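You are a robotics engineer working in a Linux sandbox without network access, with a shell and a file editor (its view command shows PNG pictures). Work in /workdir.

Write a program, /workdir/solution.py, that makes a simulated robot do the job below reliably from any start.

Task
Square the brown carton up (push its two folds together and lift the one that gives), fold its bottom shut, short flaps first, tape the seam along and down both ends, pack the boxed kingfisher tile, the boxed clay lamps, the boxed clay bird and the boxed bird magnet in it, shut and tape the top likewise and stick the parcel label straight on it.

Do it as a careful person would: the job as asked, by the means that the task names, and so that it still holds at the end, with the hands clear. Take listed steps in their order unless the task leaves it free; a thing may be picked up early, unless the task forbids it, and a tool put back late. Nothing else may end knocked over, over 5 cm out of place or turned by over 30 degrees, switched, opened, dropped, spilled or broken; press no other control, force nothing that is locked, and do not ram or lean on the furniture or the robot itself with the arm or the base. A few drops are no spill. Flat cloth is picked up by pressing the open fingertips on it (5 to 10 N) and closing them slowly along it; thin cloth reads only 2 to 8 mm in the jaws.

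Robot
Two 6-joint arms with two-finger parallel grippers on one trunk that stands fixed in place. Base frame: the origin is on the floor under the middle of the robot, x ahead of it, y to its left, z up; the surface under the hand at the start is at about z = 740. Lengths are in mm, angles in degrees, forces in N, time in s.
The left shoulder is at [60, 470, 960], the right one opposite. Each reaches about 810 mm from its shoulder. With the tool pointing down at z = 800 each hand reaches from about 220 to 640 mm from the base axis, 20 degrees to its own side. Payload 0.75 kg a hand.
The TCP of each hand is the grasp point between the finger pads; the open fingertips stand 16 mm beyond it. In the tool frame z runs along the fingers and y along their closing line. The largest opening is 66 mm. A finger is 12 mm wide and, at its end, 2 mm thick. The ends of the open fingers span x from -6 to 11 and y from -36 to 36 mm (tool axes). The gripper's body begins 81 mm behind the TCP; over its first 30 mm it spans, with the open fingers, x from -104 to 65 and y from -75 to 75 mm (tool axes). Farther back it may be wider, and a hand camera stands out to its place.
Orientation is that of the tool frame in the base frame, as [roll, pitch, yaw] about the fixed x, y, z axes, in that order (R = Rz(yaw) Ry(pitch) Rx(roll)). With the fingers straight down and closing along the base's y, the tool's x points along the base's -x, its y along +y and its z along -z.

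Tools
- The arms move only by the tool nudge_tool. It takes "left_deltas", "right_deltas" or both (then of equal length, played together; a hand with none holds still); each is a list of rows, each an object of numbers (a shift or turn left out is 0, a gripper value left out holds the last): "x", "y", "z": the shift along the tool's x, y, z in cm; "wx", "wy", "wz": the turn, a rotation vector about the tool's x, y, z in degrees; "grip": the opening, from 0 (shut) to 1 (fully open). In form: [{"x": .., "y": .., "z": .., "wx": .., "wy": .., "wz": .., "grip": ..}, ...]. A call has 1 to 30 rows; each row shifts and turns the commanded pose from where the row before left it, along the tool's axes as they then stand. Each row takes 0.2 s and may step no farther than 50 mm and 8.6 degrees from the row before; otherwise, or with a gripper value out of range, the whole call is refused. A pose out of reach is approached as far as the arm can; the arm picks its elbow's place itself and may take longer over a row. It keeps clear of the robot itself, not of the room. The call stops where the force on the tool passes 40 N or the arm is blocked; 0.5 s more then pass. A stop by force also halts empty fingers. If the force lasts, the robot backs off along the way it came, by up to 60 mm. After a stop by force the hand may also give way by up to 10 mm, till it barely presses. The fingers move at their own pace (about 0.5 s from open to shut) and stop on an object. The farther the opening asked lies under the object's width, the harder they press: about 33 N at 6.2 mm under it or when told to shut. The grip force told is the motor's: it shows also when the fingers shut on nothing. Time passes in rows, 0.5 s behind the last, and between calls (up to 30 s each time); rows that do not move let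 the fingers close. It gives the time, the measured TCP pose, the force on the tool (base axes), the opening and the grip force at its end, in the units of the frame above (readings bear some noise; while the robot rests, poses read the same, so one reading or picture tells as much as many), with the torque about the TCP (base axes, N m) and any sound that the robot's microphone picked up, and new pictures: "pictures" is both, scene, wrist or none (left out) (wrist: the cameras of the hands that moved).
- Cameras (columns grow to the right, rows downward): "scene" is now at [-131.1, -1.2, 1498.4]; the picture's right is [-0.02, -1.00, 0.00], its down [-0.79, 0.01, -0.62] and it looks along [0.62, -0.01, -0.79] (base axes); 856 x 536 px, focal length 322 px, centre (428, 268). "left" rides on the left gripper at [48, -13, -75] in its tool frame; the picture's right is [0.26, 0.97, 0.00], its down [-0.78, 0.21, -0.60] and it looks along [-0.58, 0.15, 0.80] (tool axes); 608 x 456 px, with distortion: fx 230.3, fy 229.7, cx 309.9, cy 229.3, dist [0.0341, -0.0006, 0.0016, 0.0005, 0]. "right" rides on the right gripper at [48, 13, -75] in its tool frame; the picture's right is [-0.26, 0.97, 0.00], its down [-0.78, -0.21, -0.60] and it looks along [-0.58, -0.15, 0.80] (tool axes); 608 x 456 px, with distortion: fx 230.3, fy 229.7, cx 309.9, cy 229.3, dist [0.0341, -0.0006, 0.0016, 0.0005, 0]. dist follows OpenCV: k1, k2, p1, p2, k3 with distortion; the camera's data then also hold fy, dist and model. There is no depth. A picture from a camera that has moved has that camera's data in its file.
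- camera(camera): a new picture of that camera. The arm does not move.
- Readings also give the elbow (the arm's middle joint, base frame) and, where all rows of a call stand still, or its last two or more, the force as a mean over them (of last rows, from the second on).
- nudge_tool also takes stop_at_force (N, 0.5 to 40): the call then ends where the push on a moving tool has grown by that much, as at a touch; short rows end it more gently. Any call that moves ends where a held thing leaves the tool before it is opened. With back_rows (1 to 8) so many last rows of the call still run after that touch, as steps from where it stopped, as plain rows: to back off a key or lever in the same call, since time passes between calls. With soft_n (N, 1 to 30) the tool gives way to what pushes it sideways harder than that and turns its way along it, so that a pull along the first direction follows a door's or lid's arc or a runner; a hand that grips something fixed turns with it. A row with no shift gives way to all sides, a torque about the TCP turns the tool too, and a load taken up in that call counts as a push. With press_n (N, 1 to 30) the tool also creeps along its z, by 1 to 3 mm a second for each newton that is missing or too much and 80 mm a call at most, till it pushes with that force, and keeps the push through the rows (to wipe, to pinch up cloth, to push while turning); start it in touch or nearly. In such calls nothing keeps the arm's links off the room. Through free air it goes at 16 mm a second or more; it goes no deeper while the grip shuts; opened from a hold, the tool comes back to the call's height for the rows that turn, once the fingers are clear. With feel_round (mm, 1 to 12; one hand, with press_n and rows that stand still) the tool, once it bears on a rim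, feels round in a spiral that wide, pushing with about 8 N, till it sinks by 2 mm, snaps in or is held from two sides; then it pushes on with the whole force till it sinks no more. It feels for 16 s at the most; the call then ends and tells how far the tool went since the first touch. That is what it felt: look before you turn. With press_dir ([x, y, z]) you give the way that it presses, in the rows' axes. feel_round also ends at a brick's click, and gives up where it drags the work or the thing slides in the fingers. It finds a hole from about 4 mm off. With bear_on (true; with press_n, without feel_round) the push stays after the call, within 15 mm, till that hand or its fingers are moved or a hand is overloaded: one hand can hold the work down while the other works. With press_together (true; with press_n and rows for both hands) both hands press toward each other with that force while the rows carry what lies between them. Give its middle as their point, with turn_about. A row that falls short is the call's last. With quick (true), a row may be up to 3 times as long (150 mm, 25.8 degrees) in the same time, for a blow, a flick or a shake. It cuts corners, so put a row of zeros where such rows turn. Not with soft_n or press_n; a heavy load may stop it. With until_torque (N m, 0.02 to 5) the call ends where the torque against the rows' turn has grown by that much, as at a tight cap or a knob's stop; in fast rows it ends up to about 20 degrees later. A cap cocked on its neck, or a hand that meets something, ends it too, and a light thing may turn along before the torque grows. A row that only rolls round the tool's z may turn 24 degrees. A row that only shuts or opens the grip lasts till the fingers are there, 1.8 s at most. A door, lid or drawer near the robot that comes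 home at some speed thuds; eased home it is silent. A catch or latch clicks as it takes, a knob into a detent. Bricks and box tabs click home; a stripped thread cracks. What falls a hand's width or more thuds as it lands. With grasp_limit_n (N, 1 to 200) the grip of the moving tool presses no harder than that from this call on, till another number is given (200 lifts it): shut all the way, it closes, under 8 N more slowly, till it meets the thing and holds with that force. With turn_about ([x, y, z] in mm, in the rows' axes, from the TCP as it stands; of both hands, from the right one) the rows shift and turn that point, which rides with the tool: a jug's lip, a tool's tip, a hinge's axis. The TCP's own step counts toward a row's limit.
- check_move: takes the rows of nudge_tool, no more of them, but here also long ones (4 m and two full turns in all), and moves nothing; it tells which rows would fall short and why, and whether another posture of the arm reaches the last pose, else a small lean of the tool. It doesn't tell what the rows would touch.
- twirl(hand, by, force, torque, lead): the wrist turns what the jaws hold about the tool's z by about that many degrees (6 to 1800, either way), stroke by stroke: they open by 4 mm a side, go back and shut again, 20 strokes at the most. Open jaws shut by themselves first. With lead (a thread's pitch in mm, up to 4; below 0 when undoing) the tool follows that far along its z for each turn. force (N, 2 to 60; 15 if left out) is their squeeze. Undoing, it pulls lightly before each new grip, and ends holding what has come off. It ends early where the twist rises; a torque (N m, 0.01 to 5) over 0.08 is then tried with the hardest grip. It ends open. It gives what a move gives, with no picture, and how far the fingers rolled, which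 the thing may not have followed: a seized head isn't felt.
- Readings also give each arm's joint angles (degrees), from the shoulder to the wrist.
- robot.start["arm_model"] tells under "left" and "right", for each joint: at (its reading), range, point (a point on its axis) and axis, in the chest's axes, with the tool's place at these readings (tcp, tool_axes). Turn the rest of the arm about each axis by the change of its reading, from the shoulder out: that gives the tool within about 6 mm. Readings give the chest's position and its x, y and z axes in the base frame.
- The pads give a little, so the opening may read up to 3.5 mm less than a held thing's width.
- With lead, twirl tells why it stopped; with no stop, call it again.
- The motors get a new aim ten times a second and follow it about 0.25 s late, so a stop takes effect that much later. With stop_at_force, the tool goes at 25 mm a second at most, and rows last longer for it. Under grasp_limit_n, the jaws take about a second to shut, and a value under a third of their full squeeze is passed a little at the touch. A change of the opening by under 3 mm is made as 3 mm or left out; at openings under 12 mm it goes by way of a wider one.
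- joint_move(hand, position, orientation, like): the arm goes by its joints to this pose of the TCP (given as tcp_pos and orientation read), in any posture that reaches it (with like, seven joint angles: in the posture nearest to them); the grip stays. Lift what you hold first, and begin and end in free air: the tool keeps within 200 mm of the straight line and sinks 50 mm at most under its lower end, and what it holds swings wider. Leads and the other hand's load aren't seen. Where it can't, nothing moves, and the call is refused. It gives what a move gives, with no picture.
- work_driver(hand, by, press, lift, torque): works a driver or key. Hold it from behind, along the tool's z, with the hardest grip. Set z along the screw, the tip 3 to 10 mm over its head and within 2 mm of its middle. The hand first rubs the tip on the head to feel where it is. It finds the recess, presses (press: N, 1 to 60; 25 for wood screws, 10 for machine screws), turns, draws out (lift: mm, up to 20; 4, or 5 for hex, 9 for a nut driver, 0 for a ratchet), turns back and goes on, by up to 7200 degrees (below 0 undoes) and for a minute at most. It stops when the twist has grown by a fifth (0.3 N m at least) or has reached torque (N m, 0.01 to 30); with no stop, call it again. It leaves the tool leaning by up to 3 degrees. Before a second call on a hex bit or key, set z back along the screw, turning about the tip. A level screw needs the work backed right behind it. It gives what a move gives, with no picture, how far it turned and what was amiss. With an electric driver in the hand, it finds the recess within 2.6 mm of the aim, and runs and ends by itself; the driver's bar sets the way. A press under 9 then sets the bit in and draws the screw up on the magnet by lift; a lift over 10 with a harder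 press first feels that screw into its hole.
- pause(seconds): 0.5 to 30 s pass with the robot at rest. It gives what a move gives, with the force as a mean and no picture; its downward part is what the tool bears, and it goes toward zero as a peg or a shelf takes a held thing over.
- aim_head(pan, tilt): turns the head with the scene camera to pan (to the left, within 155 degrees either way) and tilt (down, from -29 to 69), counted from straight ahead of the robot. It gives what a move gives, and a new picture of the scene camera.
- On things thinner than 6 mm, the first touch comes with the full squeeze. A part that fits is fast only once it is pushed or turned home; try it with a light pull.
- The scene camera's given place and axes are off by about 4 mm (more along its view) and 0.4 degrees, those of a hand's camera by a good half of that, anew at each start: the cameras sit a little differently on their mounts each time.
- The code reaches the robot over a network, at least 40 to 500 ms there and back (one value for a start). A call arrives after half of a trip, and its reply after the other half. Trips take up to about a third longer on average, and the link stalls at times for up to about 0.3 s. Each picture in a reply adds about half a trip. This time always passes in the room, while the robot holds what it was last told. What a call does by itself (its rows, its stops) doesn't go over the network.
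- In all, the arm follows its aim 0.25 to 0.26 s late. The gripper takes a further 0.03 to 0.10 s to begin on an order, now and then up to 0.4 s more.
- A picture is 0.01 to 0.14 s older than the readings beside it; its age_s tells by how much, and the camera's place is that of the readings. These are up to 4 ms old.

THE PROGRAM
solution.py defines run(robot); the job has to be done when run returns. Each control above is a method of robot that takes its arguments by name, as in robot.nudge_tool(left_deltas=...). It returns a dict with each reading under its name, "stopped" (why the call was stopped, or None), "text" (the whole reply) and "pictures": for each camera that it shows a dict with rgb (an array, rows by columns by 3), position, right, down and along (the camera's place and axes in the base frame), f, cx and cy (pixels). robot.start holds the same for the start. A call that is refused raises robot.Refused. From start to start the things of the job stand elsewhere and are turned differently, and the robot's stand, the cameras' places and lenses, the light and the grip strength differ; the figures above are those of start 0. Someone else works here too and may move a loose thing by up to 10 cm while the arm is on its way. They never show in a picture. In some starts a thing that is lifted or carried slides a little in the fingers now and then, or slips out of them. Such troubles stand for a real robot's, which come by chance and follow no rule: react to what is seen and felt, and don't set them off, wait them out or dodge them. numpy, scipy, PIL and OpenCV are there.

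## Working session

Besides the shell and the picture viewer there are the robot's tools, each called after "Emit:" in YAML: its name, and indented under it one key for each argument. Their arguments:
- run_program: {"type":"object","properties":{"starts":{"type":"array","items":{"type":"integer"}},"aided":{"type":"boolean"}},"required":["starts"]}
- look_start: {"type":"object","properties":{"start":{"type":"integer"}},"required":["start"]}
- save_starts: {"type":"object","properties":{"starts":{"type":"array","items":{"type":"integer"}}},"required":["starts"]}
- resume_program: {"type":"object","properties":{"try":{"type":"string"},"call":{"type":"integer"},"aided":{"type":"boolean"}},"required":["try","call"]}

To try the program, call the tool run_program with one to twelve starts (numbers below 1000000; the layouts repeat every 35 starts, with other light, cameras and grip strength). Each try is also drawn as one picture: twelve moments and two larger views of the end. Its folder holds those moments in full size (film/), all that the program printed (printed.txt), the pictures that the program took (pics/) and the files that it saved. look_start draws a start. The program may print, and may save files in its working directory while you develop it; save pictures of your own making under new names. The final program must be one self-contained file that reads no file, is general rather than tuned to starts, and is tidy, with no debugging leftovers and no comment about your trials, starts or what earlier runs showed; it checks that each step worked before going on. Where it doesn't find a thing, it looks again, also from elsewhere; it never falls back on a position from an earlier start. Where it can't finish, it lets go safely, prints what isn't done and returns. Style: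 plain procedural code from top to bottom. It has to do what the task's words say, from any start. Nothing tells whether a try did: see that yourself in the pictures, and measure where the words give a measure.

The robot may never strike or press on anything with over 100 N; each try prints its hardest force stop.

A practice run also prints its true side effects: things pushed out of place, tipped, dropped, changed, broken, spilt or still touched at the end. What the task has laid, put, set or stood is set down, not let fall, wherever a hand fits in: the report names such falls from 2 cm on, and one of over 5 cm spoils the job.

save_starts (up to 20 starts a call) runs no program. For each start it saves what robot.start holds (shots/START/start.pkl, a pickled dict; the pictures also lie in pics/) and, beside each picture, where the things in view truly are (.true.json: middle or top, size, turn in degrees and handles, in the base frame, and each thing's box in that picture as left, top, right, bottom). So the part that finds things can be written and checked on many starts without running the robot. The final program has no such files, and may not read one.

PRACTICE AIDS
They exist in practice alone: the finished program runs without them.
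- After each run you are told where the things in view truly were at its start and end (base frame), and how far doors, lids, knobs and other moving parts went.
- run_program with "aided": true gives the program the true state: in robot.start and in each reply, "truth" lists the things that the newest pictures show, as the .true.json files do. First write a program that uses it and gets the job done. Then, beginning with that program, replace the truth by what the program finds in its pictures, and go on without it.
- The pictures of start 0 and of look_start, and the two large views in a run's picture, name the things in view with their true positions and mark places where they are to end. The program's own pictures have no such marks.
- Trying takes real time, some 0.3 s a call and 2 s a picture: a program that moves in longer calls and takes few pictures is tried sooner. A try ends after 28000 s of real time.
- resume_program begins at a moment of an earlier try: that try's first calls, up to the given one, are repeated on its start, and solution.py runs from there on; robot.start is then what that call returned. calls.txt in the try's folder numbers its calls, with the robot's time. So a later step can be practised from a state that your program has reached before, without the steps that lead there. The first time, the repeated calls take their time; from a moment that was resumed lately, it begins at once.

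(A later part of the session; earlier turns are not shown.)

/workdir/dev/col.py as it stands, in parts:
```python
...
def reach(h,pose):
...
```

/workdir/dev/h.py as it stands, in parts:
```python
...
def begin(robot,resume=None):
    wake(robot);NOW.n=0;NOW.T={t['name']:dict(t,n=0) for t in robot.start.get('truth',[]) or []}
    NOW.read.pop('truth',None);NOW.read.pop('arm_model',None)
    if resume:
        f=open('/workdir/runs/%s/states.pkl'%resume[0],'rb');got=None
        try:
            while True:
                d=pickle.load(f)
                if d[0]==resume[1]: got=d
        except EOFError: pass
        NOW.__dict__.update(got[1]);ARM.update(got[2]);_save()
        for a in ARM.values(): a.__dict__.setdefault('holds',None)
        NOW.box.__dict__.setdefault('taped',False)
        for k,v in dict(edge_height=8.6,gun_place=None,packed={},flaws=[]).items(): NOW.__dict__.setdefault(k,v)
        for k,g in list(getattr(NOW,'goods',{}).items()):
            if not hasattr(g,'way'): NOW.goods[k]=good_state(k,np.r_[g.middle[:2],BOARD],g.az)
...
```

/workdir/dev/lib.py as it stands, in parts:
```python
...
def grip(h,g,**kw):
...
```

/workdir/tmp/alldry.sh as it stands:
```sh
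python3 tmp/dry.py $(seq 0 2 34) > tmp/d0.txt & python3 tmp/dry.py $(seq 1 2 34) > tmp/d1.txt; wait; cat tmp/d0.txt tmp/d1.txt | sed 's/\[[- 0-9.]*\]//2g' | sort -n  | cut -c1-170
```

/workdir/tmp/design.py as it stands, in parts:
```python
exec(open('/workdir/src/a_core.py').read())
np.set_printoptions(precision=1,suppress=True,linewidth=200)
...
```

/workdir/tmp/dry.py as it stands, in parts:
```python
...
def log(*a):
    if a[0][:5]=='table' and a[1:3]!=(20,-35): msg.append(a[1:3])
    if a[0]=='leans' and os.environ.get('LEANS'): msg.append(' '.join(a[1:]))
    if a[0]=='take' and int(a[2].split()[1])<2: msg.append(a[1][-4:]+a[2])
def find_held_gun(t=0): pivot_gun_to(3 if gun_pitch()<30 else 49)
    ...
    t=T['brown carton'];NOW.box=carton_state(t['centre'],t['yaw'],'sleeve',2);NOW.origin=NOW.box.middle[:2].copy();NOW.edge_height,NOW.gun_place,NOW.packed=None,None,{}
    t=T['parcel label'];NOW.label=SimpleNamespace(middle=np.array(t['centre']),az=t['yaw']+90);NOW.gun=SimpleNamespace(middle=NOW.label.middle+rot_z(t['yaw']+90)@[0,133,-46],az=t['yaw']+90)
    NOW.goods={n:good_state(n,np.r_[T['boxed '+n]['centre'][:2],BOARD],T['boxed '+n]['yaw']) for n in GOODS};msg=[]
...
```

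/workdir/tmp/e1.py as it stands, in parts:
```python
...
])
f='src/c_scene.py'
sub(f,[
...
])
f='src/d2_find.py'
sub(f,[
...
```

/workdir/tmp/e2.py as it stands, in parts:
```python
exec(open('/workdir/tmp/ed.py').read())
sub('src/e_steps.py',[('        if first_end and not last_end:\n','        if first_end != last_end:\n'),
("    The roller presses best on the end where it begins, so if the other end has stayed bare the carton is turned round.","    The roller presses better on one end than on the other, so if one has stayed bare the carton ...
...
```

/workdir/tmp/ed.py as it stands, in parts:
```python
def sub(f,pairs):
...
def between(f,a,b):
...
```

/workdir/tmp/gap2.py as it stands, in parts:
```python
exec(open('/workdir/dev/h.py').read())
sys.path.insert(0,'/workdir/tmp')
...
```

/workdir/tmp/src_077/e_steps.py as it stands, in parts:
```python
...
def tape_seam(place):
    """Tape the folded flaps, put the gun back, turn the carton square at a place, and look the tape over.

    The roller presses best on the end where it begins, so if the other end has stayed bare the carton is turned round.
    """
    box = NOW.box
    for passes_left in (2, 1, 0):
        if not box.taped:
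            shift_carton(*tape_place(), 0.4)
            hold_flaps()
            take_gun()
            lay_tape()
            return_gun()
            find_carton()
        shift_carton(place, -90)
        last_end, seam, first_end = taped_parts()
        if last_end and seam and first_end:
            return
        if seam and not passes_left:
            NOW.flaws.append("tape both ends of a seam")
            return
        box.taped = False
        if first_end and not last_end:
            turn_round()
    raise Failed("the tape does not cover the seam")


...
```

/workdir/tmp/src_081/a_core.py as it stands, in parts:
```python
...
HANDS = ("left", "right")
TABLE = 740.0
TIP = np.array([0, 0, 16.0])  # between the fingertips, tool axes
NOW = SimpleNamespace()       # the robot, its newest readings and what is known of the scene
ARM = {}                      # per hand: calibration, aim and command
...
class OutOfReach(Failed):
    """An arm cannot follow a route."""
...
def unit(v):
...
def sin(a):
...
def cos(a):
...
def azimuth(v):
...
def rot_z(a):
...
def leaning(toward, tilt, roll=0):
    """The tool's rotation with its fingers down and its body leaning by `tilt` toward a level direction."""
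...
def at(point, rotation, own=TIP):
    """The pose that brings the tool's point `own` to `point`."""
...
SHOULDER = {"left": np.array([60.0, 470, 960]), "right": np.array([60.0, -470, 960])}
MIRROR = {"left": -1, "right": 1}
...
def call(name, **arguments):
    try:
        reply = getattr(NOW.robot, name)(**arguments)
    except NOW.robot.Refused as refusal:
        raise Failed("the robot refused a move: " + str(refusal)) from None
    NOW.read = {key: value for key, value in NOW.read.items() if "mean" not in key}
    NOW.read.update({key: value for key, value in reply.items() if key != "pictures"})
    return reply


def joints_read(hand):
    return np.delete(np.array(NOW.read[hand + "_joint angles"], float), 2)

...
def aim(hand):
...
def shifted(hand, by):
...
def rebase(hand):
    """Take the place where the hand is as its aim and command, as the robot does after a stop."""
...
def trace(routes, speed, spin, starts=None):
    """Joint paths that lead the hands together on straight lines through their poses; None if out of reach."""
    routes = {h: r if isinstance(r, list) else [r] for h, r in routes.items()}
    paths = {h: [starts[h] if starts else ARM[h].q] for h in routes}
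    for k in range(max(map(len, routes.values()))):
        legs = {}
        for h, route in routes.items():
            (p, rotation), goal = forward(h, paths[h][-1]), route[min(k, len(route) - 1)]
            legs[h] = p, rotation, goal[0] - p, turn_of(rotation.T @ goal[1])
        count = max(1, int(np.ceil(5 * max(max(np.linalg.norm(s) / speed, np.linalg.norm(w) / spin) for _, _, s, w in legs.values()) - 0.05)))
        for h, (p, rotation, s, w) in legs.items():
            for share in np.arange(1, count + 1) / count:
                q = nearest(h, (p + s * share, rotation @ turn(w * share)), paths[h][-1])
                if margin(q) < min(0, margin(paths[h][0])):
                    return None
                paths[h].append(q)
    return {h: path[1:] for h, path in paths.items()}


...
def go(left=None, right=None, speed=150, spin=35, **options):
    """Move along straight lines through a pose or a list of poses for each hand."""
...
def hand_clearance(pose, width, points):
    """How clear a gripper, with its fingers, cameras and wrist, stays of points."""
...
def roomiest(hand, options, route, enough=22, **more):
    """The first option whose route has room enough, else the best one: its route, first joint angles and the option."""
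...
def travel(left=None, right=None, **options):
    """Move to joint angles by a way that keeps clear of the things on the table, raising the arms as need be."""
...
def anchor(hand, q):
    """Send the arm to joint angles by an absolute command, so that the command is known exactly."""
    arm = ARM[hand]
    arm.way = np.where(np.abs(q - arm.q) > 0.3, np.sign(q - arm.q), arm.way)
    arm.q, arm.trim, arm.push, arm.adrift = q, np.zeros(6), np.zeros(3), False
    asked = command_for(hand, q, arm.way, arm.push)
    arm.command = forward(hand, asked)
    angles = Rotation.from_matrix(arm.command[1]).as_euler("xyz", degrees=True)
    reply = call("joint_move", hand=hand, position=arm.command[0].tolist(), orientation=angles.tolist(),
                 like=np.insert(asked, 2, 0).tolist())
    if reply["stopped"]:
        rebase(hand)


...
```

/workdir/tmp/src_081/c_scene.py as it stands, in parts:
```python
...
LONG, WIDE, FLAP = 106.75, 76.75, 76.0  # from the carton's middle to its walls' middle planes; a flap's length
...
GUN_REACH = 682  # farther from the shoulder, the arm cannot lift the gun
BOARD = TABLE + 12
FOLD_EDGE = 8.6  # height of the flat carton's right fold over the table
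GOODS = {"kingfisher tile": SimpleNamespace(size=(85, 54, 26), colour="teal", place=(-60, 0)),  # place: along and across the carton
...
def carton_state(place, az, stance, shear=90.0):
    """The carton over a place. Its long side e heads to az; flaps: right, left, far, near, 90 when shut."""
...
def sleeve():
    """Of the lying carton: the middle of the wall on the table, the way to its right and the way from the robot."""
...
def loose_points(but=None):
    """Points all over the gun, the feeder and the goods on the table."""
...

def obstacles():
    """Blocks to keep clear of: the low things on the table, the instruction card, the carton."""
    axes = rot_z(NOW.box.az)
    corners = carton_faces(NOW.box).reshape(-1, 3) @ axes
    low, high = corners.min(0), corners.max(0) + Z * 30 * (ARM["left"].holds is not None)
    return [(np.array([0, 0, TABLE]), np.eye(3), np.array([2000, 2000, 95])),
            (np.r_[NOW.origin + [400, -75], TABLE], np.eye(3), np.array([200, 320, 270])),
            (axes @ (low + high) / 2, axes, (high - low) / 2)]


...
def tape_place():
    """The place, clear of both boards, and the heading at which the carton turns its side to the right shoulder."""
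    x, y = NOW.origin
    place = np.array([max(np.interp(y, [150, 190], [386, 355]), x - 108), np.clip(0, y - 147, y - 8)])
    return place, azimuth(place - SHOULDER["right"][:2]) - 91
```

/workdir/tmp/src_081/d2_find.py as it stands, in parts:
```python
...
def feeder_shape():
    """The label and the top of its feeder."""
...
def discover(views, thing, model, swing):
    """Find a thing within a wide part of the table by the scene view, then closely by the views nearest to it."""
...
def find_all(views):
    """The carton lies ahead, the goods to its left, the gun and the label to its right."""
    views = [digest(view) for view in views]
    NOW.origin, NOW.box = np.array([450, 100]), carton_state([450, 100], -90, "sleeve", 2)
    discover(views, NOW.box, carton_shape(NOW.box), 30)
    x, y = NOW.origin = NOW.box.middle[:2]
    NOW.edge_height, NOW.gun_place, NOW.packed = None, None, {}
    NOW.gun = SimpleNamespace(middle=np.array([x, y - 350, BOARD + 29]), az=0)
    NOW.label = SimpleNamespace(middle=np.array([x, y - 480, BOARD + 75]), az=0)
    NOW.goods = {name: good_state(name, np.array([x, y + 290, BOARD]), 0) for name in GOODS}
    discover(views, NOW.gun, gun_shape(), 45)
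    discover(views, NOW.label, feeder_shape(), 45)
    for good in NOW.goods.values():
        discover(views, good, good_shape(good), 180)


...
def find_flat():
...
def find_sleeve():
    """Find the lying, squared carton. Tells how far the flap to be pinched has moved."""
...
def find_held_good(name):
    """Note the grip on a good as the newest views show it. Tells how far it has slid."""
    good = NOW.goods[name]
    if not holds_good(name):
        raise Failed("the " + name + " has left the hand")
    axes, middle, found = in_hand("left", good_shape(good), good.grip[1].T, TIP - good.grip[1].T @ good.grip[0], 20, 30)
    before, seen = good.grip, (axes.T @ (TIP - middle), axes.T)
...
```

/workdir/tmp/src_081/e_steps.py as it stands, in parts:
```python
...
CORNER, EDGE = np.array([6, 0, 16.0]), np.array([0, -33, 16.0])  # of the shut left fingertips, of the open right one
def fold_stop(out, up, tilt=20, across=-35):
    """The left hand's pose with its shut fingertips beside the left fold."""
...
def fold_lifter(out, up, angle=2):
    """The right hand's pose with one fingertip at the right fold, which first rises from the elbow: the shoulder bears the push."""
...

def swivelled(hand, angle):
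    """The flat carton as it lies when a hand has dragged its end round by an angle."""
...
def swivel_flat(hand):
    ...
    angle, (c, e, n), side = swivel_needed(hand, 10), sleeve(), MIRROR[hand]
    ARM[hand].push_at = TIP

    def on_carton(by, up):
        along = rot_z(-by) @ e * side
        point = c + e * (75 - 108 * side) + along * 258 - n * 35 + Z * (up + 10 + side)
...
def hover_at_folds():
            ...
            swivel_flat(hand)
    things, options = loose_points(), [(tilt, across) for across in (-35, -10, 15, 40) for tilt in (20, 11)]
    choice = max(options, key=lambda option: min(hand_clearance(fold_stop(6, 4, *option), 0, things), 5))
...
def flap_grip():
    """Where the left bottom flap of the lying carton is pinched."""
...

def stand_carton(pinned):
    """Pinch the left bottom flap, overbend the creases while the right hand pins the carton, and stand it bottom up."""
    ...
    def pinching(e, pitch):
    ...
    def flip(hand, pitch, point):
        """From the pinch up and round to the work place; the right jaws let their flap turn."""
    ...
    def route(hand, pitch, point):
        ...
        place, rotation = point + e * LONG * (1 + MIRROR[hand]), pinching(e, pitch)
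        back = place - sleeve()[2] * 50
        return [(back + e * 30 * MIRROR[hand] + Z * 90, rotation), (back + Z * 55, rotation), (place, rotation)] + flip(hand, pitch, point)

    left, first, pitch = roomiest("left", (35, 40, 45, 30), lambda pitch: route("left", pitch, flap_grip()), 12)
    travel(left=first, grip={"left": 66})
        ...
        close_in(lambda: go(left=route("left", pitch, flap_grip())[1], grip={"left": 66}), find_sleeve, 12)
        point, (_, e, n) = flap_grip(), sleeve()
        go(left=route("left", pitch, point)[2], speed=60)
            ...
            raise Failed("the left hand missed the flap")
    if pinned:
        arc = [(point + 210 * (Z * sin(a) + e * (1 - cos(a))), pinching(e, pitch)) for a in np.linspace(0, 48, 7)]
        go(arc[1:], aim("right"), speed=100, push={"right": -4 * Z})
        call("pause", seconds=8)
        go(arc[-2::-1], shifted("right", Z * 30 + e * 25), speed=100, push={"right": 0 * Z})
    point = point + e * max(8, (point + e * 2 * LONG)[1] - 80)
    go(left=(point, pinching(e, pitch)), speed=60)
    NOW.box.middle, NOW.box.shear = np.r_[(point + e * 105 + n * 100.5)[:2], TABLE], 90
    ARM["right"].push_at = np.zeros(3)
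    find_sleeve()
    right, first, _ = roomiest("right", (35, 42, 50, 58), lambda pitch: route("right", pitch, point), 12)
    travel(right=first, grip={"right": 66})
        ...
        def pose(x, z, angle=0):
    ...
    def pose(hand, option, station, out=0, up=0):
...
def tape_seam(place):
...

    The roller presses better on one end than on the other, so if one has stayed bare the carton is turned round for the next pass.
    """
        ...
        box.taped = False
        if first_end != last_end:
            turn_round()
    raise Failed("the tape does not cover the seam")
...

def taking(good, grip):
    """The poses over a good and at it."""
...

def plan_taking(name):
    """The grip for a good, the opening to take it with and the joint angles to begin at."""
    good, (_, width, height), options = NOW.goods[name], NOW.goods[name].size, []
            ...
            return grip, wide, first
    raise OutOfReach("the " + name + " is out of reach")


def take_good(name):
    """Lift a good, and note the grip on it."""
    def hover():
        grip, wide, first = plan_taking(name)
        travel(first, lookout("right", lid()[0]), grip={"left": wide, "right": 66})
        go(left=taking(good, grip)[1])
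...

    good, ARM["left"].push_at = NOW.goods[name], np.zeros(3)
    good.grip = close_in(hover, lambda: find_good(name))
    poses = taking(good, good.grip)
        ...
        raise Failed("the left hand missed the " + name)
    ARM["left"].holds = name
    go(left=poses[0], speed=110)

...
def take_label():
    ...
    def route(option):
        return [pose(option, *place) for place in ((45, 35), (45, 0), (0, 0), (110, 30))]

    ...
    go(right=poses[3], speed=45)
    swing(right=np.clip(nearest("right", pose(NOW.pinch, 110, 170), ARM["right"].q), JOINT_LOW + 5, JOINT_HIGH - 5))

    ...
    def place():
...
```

```bash
cd /workdir; cat > tmp/e3.py <<'E'
exec(open('/workdir/tmp/ed.py').read())
sub('src/a_core.py',[
('''if key != "pictures"})
    return reply
''','''if key != "pictures"})
    for hand in HANDS:
        if hand + " hand" in (reply["stopped"] or ""):
            rebase(hand)
    return reply
'''),
('''    reply = call("joint_move"''','''    reply = call("joint_move"'''),
])
f='src/c_scene.py'
sub(f,[
('def obstacles():','''def off_board(point):
    """How far a point lies to the left of the board that carries the gun and the feeder."""
    return (point - NOW.board[0]) @ NOW.board[1][:, 1]


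def obstacles():'''),
(between(f,'    place = np.array([max(np.interp(y, [150',"    return place, azimuth")+'    return place, azimuth(place - SHOULDER["right"][:2]) - 91\n',
'''    place = np.array([max(np.interp(y, [150, 190], [386, 355]), x - 108), min(0, y - 8)])
    while True:
        az = azimuth(place - SHOULDER["right"][:2]) - 91
        if off_board(np.r_[place, TABLE] + rot_z(az) @ [LONG, -WIDE, 0]) > 9:
            return place, az
        place[1] += 1
'''),
])
sub('src/d2_find.py',[('''    discover(views, NOW.label, feeder_shape(), 45)
''','''    discover(views, NOW.label, feeder_shape(), 45)
    NOW.board = NOW.label.middle + rot_z(NOW.label.az) @ Y * BOARD_BESIDE_LABEL, rot_z(NOW.label.az)
''')])
sub(f,[('BOARD = TABLE + 12\n','BOARD, BOARD_BESIDE_LABEL = TABLE + 12, 201  # its top; from the middle of the label on the feeder to its left edge\n')])
f='src/e_steps.py'
sub(f,[
(between(f,'def swivelled','    things, options = loose_points(), [(tilt'),'''def dragged(hand, angle, shift=0):
    """The flat carton as it lies when a hand has dragged its end round by an angle, and so far to the left."""
    c, e, _ = sleeve()
    return carton_state(c + (e - rot_z(-angle) @ e) * (75 - 108 * MIRROR[hand]) - e * shift, NOW.box.az - angle, "sleeve", 2)


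def drag_needed(hand, spare):
    """How far the flat carton has to turn and shift for the right hand to clear the gun and its board, or the left one the robot."""
    box, states = NOW.box, [dragged(hand, angle) for angle in range(25)]
    roll = np.array([NOW.gun.middle + rot_z(NOW.gun.az) @ [39 + 55 * cos(a), 7.5 + 55 * sin(a), 28] for a in range(0, 360, 10)])
    for angle, NOW.box in enumerate(states):
        if NOW.box.az < -106 or spare < (fold_stop(0, 0)[0][0] - 392 if hand == "left" else hand_clearance(fold_lifter(7, 0), 66, roll)):
            break
    (c, e, n), NOW.box = sleeve(), box
    return angle, max(0, 13 + spare - off_board(c + e * 255 - n * 35)) * (hand == "right")


def drag_flat(hand):
    """Turn and shift the flat carton by dragging one end along under the fingertips."""
    drag, (c, e, n), side = drag_needed(hand, 10), sleeve(), MIRROR[hand]
    ARM[hand].push_at = TIP

    def on_carton(up, angle=0, shift=0):
        along = rot_z(-angle) @ e * side
        point = c + e * (75 - 108 * side - shift) + along * 258 - n * 35 + Z * (up + 10 + side)
        return at(point, leaning(along, 18, 45 + 45 * side))

    travel(**{hand: roomiest(hand, (130, 100), lambda high: [on_carton(high), on_carton(0)], 5)[1]}, grip={hand: 0})
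    go(**{hand: on_carton(65)})
    if find_flat() < 10:
        go(**{hand: on_carton(13)})
        go(**{hand: on_carton(0)}, speed=30, push={hand: -Z * 7})
        go(**{hand: on_carton(0, *drag)}, speed=35, push={hand: unit(on_carton(0, *drag)[0] - on_carton(0)[0]) * 4 - Z * 7}, rest=3)
        go(**{hand: on_carton(20, *drag)}, push={hand: 0 * Z}, speed=60, rest=0)
        go(**{hand: on_carton(110, *drag)})
        NOW.box = dragged(hand, *drag)
        find_flat()


def hover_at_folds():
    """Bring the hands over the folds. Gives the left one's tilt and place along its fold, chosen clear of the goods."""
    for hand in HANDS * 2:
        if any(drag_needed(hand, 3)):
            drag_flat(hand)
'''),
('''        back = place - sleeve()[2] * 50
        return [(back + e * 30 * MIRROR[hand] + Z * 90, rotation), (back + Z * 55, rotation), (place, rotation)] + flip(hand, pitch, point)

''','''        back = place - sleeve()[2] * 54
        return [(back + e * 30 * MIRROR[hand] + Z * 90, rotation), (back + Z * 52, rotation), (place, rotation)] + flip(hand, pitch, point)

    find_sleeve()
'''),
('''    if pinned:
        arc = [(point + 210 * (Z * sin(a) + e * (1 - cos(a))), pinching(e, pitch)) for a in np.linspace(0, 48, 7)]
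        go(arc[1:], aim("right"), speed=100, push={"right": -4 * Z})
        call("pause", seconds=8)
        go(arc[-2::-1], shifted("right", Z * 30 + e * 25), speed=100, push={"right": 0 * Z})
''','''    if not pinned:
        pin_sleeve(point)
    arc = [(point + 210 * (Z * sin(a) + e * (1 - cos(a))), pinching(e, pitch)) for a in np.linspace(0, 48, 7)]
    go(arc[1:], aim("right"), speed=100, push={"right": -4 * Z})
    call("pause", seconds=8)
    go(arc[-2::-1], shifted("right", Z * 30 + e * 25), speed=100, push={"right": 0 * Z})
'''),
('''    NOW.box.middle, NOW.box.shear = np.r_[(point + e * 105 + n * 100.5)[:2], TABLE], 90
    ARM["right"].push_at = np.zeros(3)
    find_sleeve()
''','''    ARM["right"].push_at = np.zeros(3)
    find_pinched(point)
'''),
('point, (_, e, n) = flap_grip(), sleeve()','point, e = flap_grip(), sleeve()[1]'),
('def stand_carton(pinned):','''def find_pinched(point):
    """Find the lying carton whose flap is pinched at a point, which holds its walls square."""
    _, e, n = sleeve()
    NOW.box.middle, NOW.box.shear = np.r_[(point + e * 105 + n * 100.5)[:2], TABLE], 90
    find_sleeve()


def pin_sleeve(point):
    """Press the right fingertip down on the upper right edge of the carton that is pinched at a point."""
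    ARM["right"].push_at = EDGE
    find_pinched(point)
    poses = [fold_lifter(-4, FOLD_EDGE + up, NOW.box.shear) for up in (100, 55, 0)]
    travel(right=roomiest("right", [0], lambda _: poses)[1], grip={"right": 66})
    go(right=poses[1])
    go(right=poses[2], speed=35, push={"right": -Z * 11})


def stand_carton(pinned):'''),
('        if first_end != last_end:\n','        if first_end and not last_end:\n'),
("    The roller presses better on one end than on the other, so if one has stayed bare the carton is turned round for the next pass.","    The roller presses best on the end where it begins, so if the other end has stayed bare the carton is turned round."),
(between(f,'def taking(good, grip)','def plan_taking'),'''def toward_left_shoulder(point):
    return (SHOULDER["left"] - point) * [1, 1, 0]


def taking(good, grip):
    """The poses over a good and at it."""
    point, way = good.middle + rot_z(good.az) @ grip[0], toward_left_shoulder(good.middle)
    back = unit(way) * np.interp(np.linalg.norm(way), [520, 580], [0, 30])
    return [at(point + over, rot_z(good.az) @ grip[1]) for over in (Z * 140 + back, Z * 50, 0)]


def draw_nearer(good):
    """Drag a good that lies too far off toward the left shoulder, under the fingertips."""
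    way, ARM["left"].push_at = unit(toward_left_shoulder(good.middle)), TIP
    poses = [at(good.middle + way * back + Z * (good.size[2] / 2 + up), leaning(way, 45, 90)) for back, up in ((25, 120), (0, 20), (0, 0), (70, 0), (70, 120))]
    travel(left=roomiest("left", [0], lambda _: poses)[1], grip={"left": 0})
    go(left=poses[1])
    go(left=poses[2], speed=30, push={"left": -Z * 5})
    go(left=poses[3], speed=40, push={"left": way * 2 - Z * 5})
    go(left=poses[4], push={"left": 0 * Z})
    good.middle = good.middle + way * 70


'''),
('''to take it with and the joint angles to begin at."""''','''to take it with and the joint angles to begin at; None if it is out of reach."""'''),
('''    raise OutOfReach("the " + name + " is out of reach")


def take_good''','''    return None


def take_good'''),
('''        grip, wide, first = plan_taking(name)
''','''        plan = plan_taking(name)
        while plan is None and np.linalg.norm(toward_left_shoulder(good.middle)) > 560:
            draw_nearer(good)
            plan = plan_taking(name)
        if plan is None:
            raise OutOfReach("the " + name + " is out of reach")
        (grip, wide, first), ARM["left"].push_at = plan, np.zeros(3)
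'''),
('''    good, ARM["left"].push_at = NOW.goods[name], np.zeros(3)
    good.grip''','''    good = NOW.goods[name]
    good.grip'''),
('''    ARM["left"].holds = name
    go(left=poses[0], speed=110)''','''    ARM["left"].holds = name
    go(left=poses[1::-1], speed=110)'''),
('(45, 0), (0, 0), (110, 30))]','(45, 0), (0, 0), (95, 32))]'),
('pose(NOW.pinch, 110, 170)','pose(NOW.pinch, 100, 170)'),
])
sub('tmp/dry.py',[("az=t['yaw']+90);NOW.gun=","az=t['yaw']+90);NOW.board=NOW.label.middle+rot_z(NOW.label.az)@Y*201,rot_z(NOW.label.az);NOW.gun="),
("    if a[0]=='take'","    if a[0]=='drag': msg.append(a[1])\n    if a[0]=='take'")])
sub(f,[('    ARM[hand].push_at = TIP\n\n    def on_carton','    ARM[hand].push_at = TIP\n    log("drag", "%s%d,%.0f" % (hand[0], *drag))  # DEV\n\n    def on_carton')])
sub('dev/h.py',[("        NOW.box.__dict__.setdefault('taped',False)\n","        NOW.box.__dict__.setdefault('taped',False)\n        if not hasattr(NOW,'board'): NOW.board=NOW.label.middle+rot_z(NOW.label.az)@Y*201,rot_z(NOW.label.az)\n")])
E
python3 tmp/e3.py; LEANS=1 sh tmp/alldry.sh | tr -d "'," | sed 's/-66 -68 -70 78 78 71/ok/g; s/71 65 57/ok/'
```

```text
0 [466.  71.] G11.2 [ok -54 -60 -66 ok] tapeT:r=6 label:r=5
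1 [426. 110.] G11.2 [l30 ok -50 -56 -62 ok] 
2 [426. 198.] G11.7 [l50 r51 ok -50 -56 -62 ok] label:r=5
3 [482.  99.] G11.2 [r71 ok -50 -56 -62 ok] label:r=5
4 [415.  11.] G11.2 [l80 r30 ok -54 -60 -62 ok] pack2:l=6 label:r=6
5 [481.  15.] G11.3 [(11 40) ok -54 -62 -70 ok] 
6 [427.  -9.] G11.0 [ok -54 -62 -66 ok] 
7 [479.  98.] G11.2 [ok -50 -56 -62 ok] pack1:l=7 label:r=5
8 [451.   2.] G11.2 [r50 ok -54 -62 -70 ok] 
9 [420. 110.] G11.2 [l40 ok -50 -56 -62 ok] 
10 [418. 206.] G11.8 [l60 r50 (20 40) -66 -68 -70 72 72 71 -50 -56 -62 ok] label:r=5
12 [484.  70.] G11.2 [ok tileclear -3 -54 -60 -64 ok] tapeT:r=6 label:r=5
13 [487.  54.] G11.2 [r18 (20 -10) ok -50 -56 -62 ok] label:r=5
14 [476. 155.] G11.4 [r66 ok -50 -56 -62 ok] 
15 [410.  95.] G11.2 [l80 r40 ok -50 -56 -62 ok] 
16 [472.  39.] G11.2 [r018 ok -52 -58 -64 ok] tapeT:r=7 label:r=5
17 [426.  57.] G11.2 [l20 (20 40) ok -52 -58 -64 ok] 
18 [454. 181.] G11.0 [ok -50 -56 -62 ok] 
19 [405.   3.] G11.1 [ok -54 -58 -60 ok] pack1:l=7 pack2:l=6
20 [435.  39.] G11.2 [r40 ok -54 -60 -64 ok] 
21 [484.  43.] G11.2 [r015 (11 40) ok -54 -58 -64 ok] label:r=5
22 [470.  60.] G11.2 [r09 ok -50 -56 -62 ok] label:r=5
23 [474.  65.] G11.2 [ok -52 -58 -64 ok] label:r=5
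24 [399. 105.] G11.1 [l80 r010 (20 40) -64 -66 -70 78 78 71 -50 -56 -58 ok] label:r=5
25 [416. 166.] G11.1 [l50 ok -50 -56 -62 ok] 
26 [468. 175.] G11.4 [r140 ok -50 -56 -62 ok] roll:r=5
27 [431. 168.] G11.2 [ok -50 -56 -62 ok] label:r=5
28 [448.  -1.] G11.1 [r09 ok -54 -62 -70 ok] 
29 [470.  53.] G11.2 [(20 -10) ok -54 -62 -66 ok] tapeT:r=7 label:r=5
30 [466. 204.] G11.8 [-66 -68 -70 70 70 71 -50 -56 -62 ok] stand:r=6
31 [483.  56.] G11.2 [r50 ok -54 -60 -66 ok] label:r=5
32 [454.  88.] G11.2 [ok -50 -56 -62 ok] 
33 [463.  39.] G11.2 [r115 ok -54 -58 -64 ok] label:r=5
34 [449. 169.] G11.0 [ok -50 -56 -62 ok] label:r=5
```

```bash
cd /workdir; ls; wc -l src/*.py
```

```text
dev
pics
runs
shots
solution.py
src
start0
state
tmp
   489 src/a_core.py
   168 src/b_camera.py
   137 src/c_scene.py
   133 src/d1_match.py
   359 src/d2_find.py
   909 src/e_steps.py
   107 src/f_run.py
  2302 total
```

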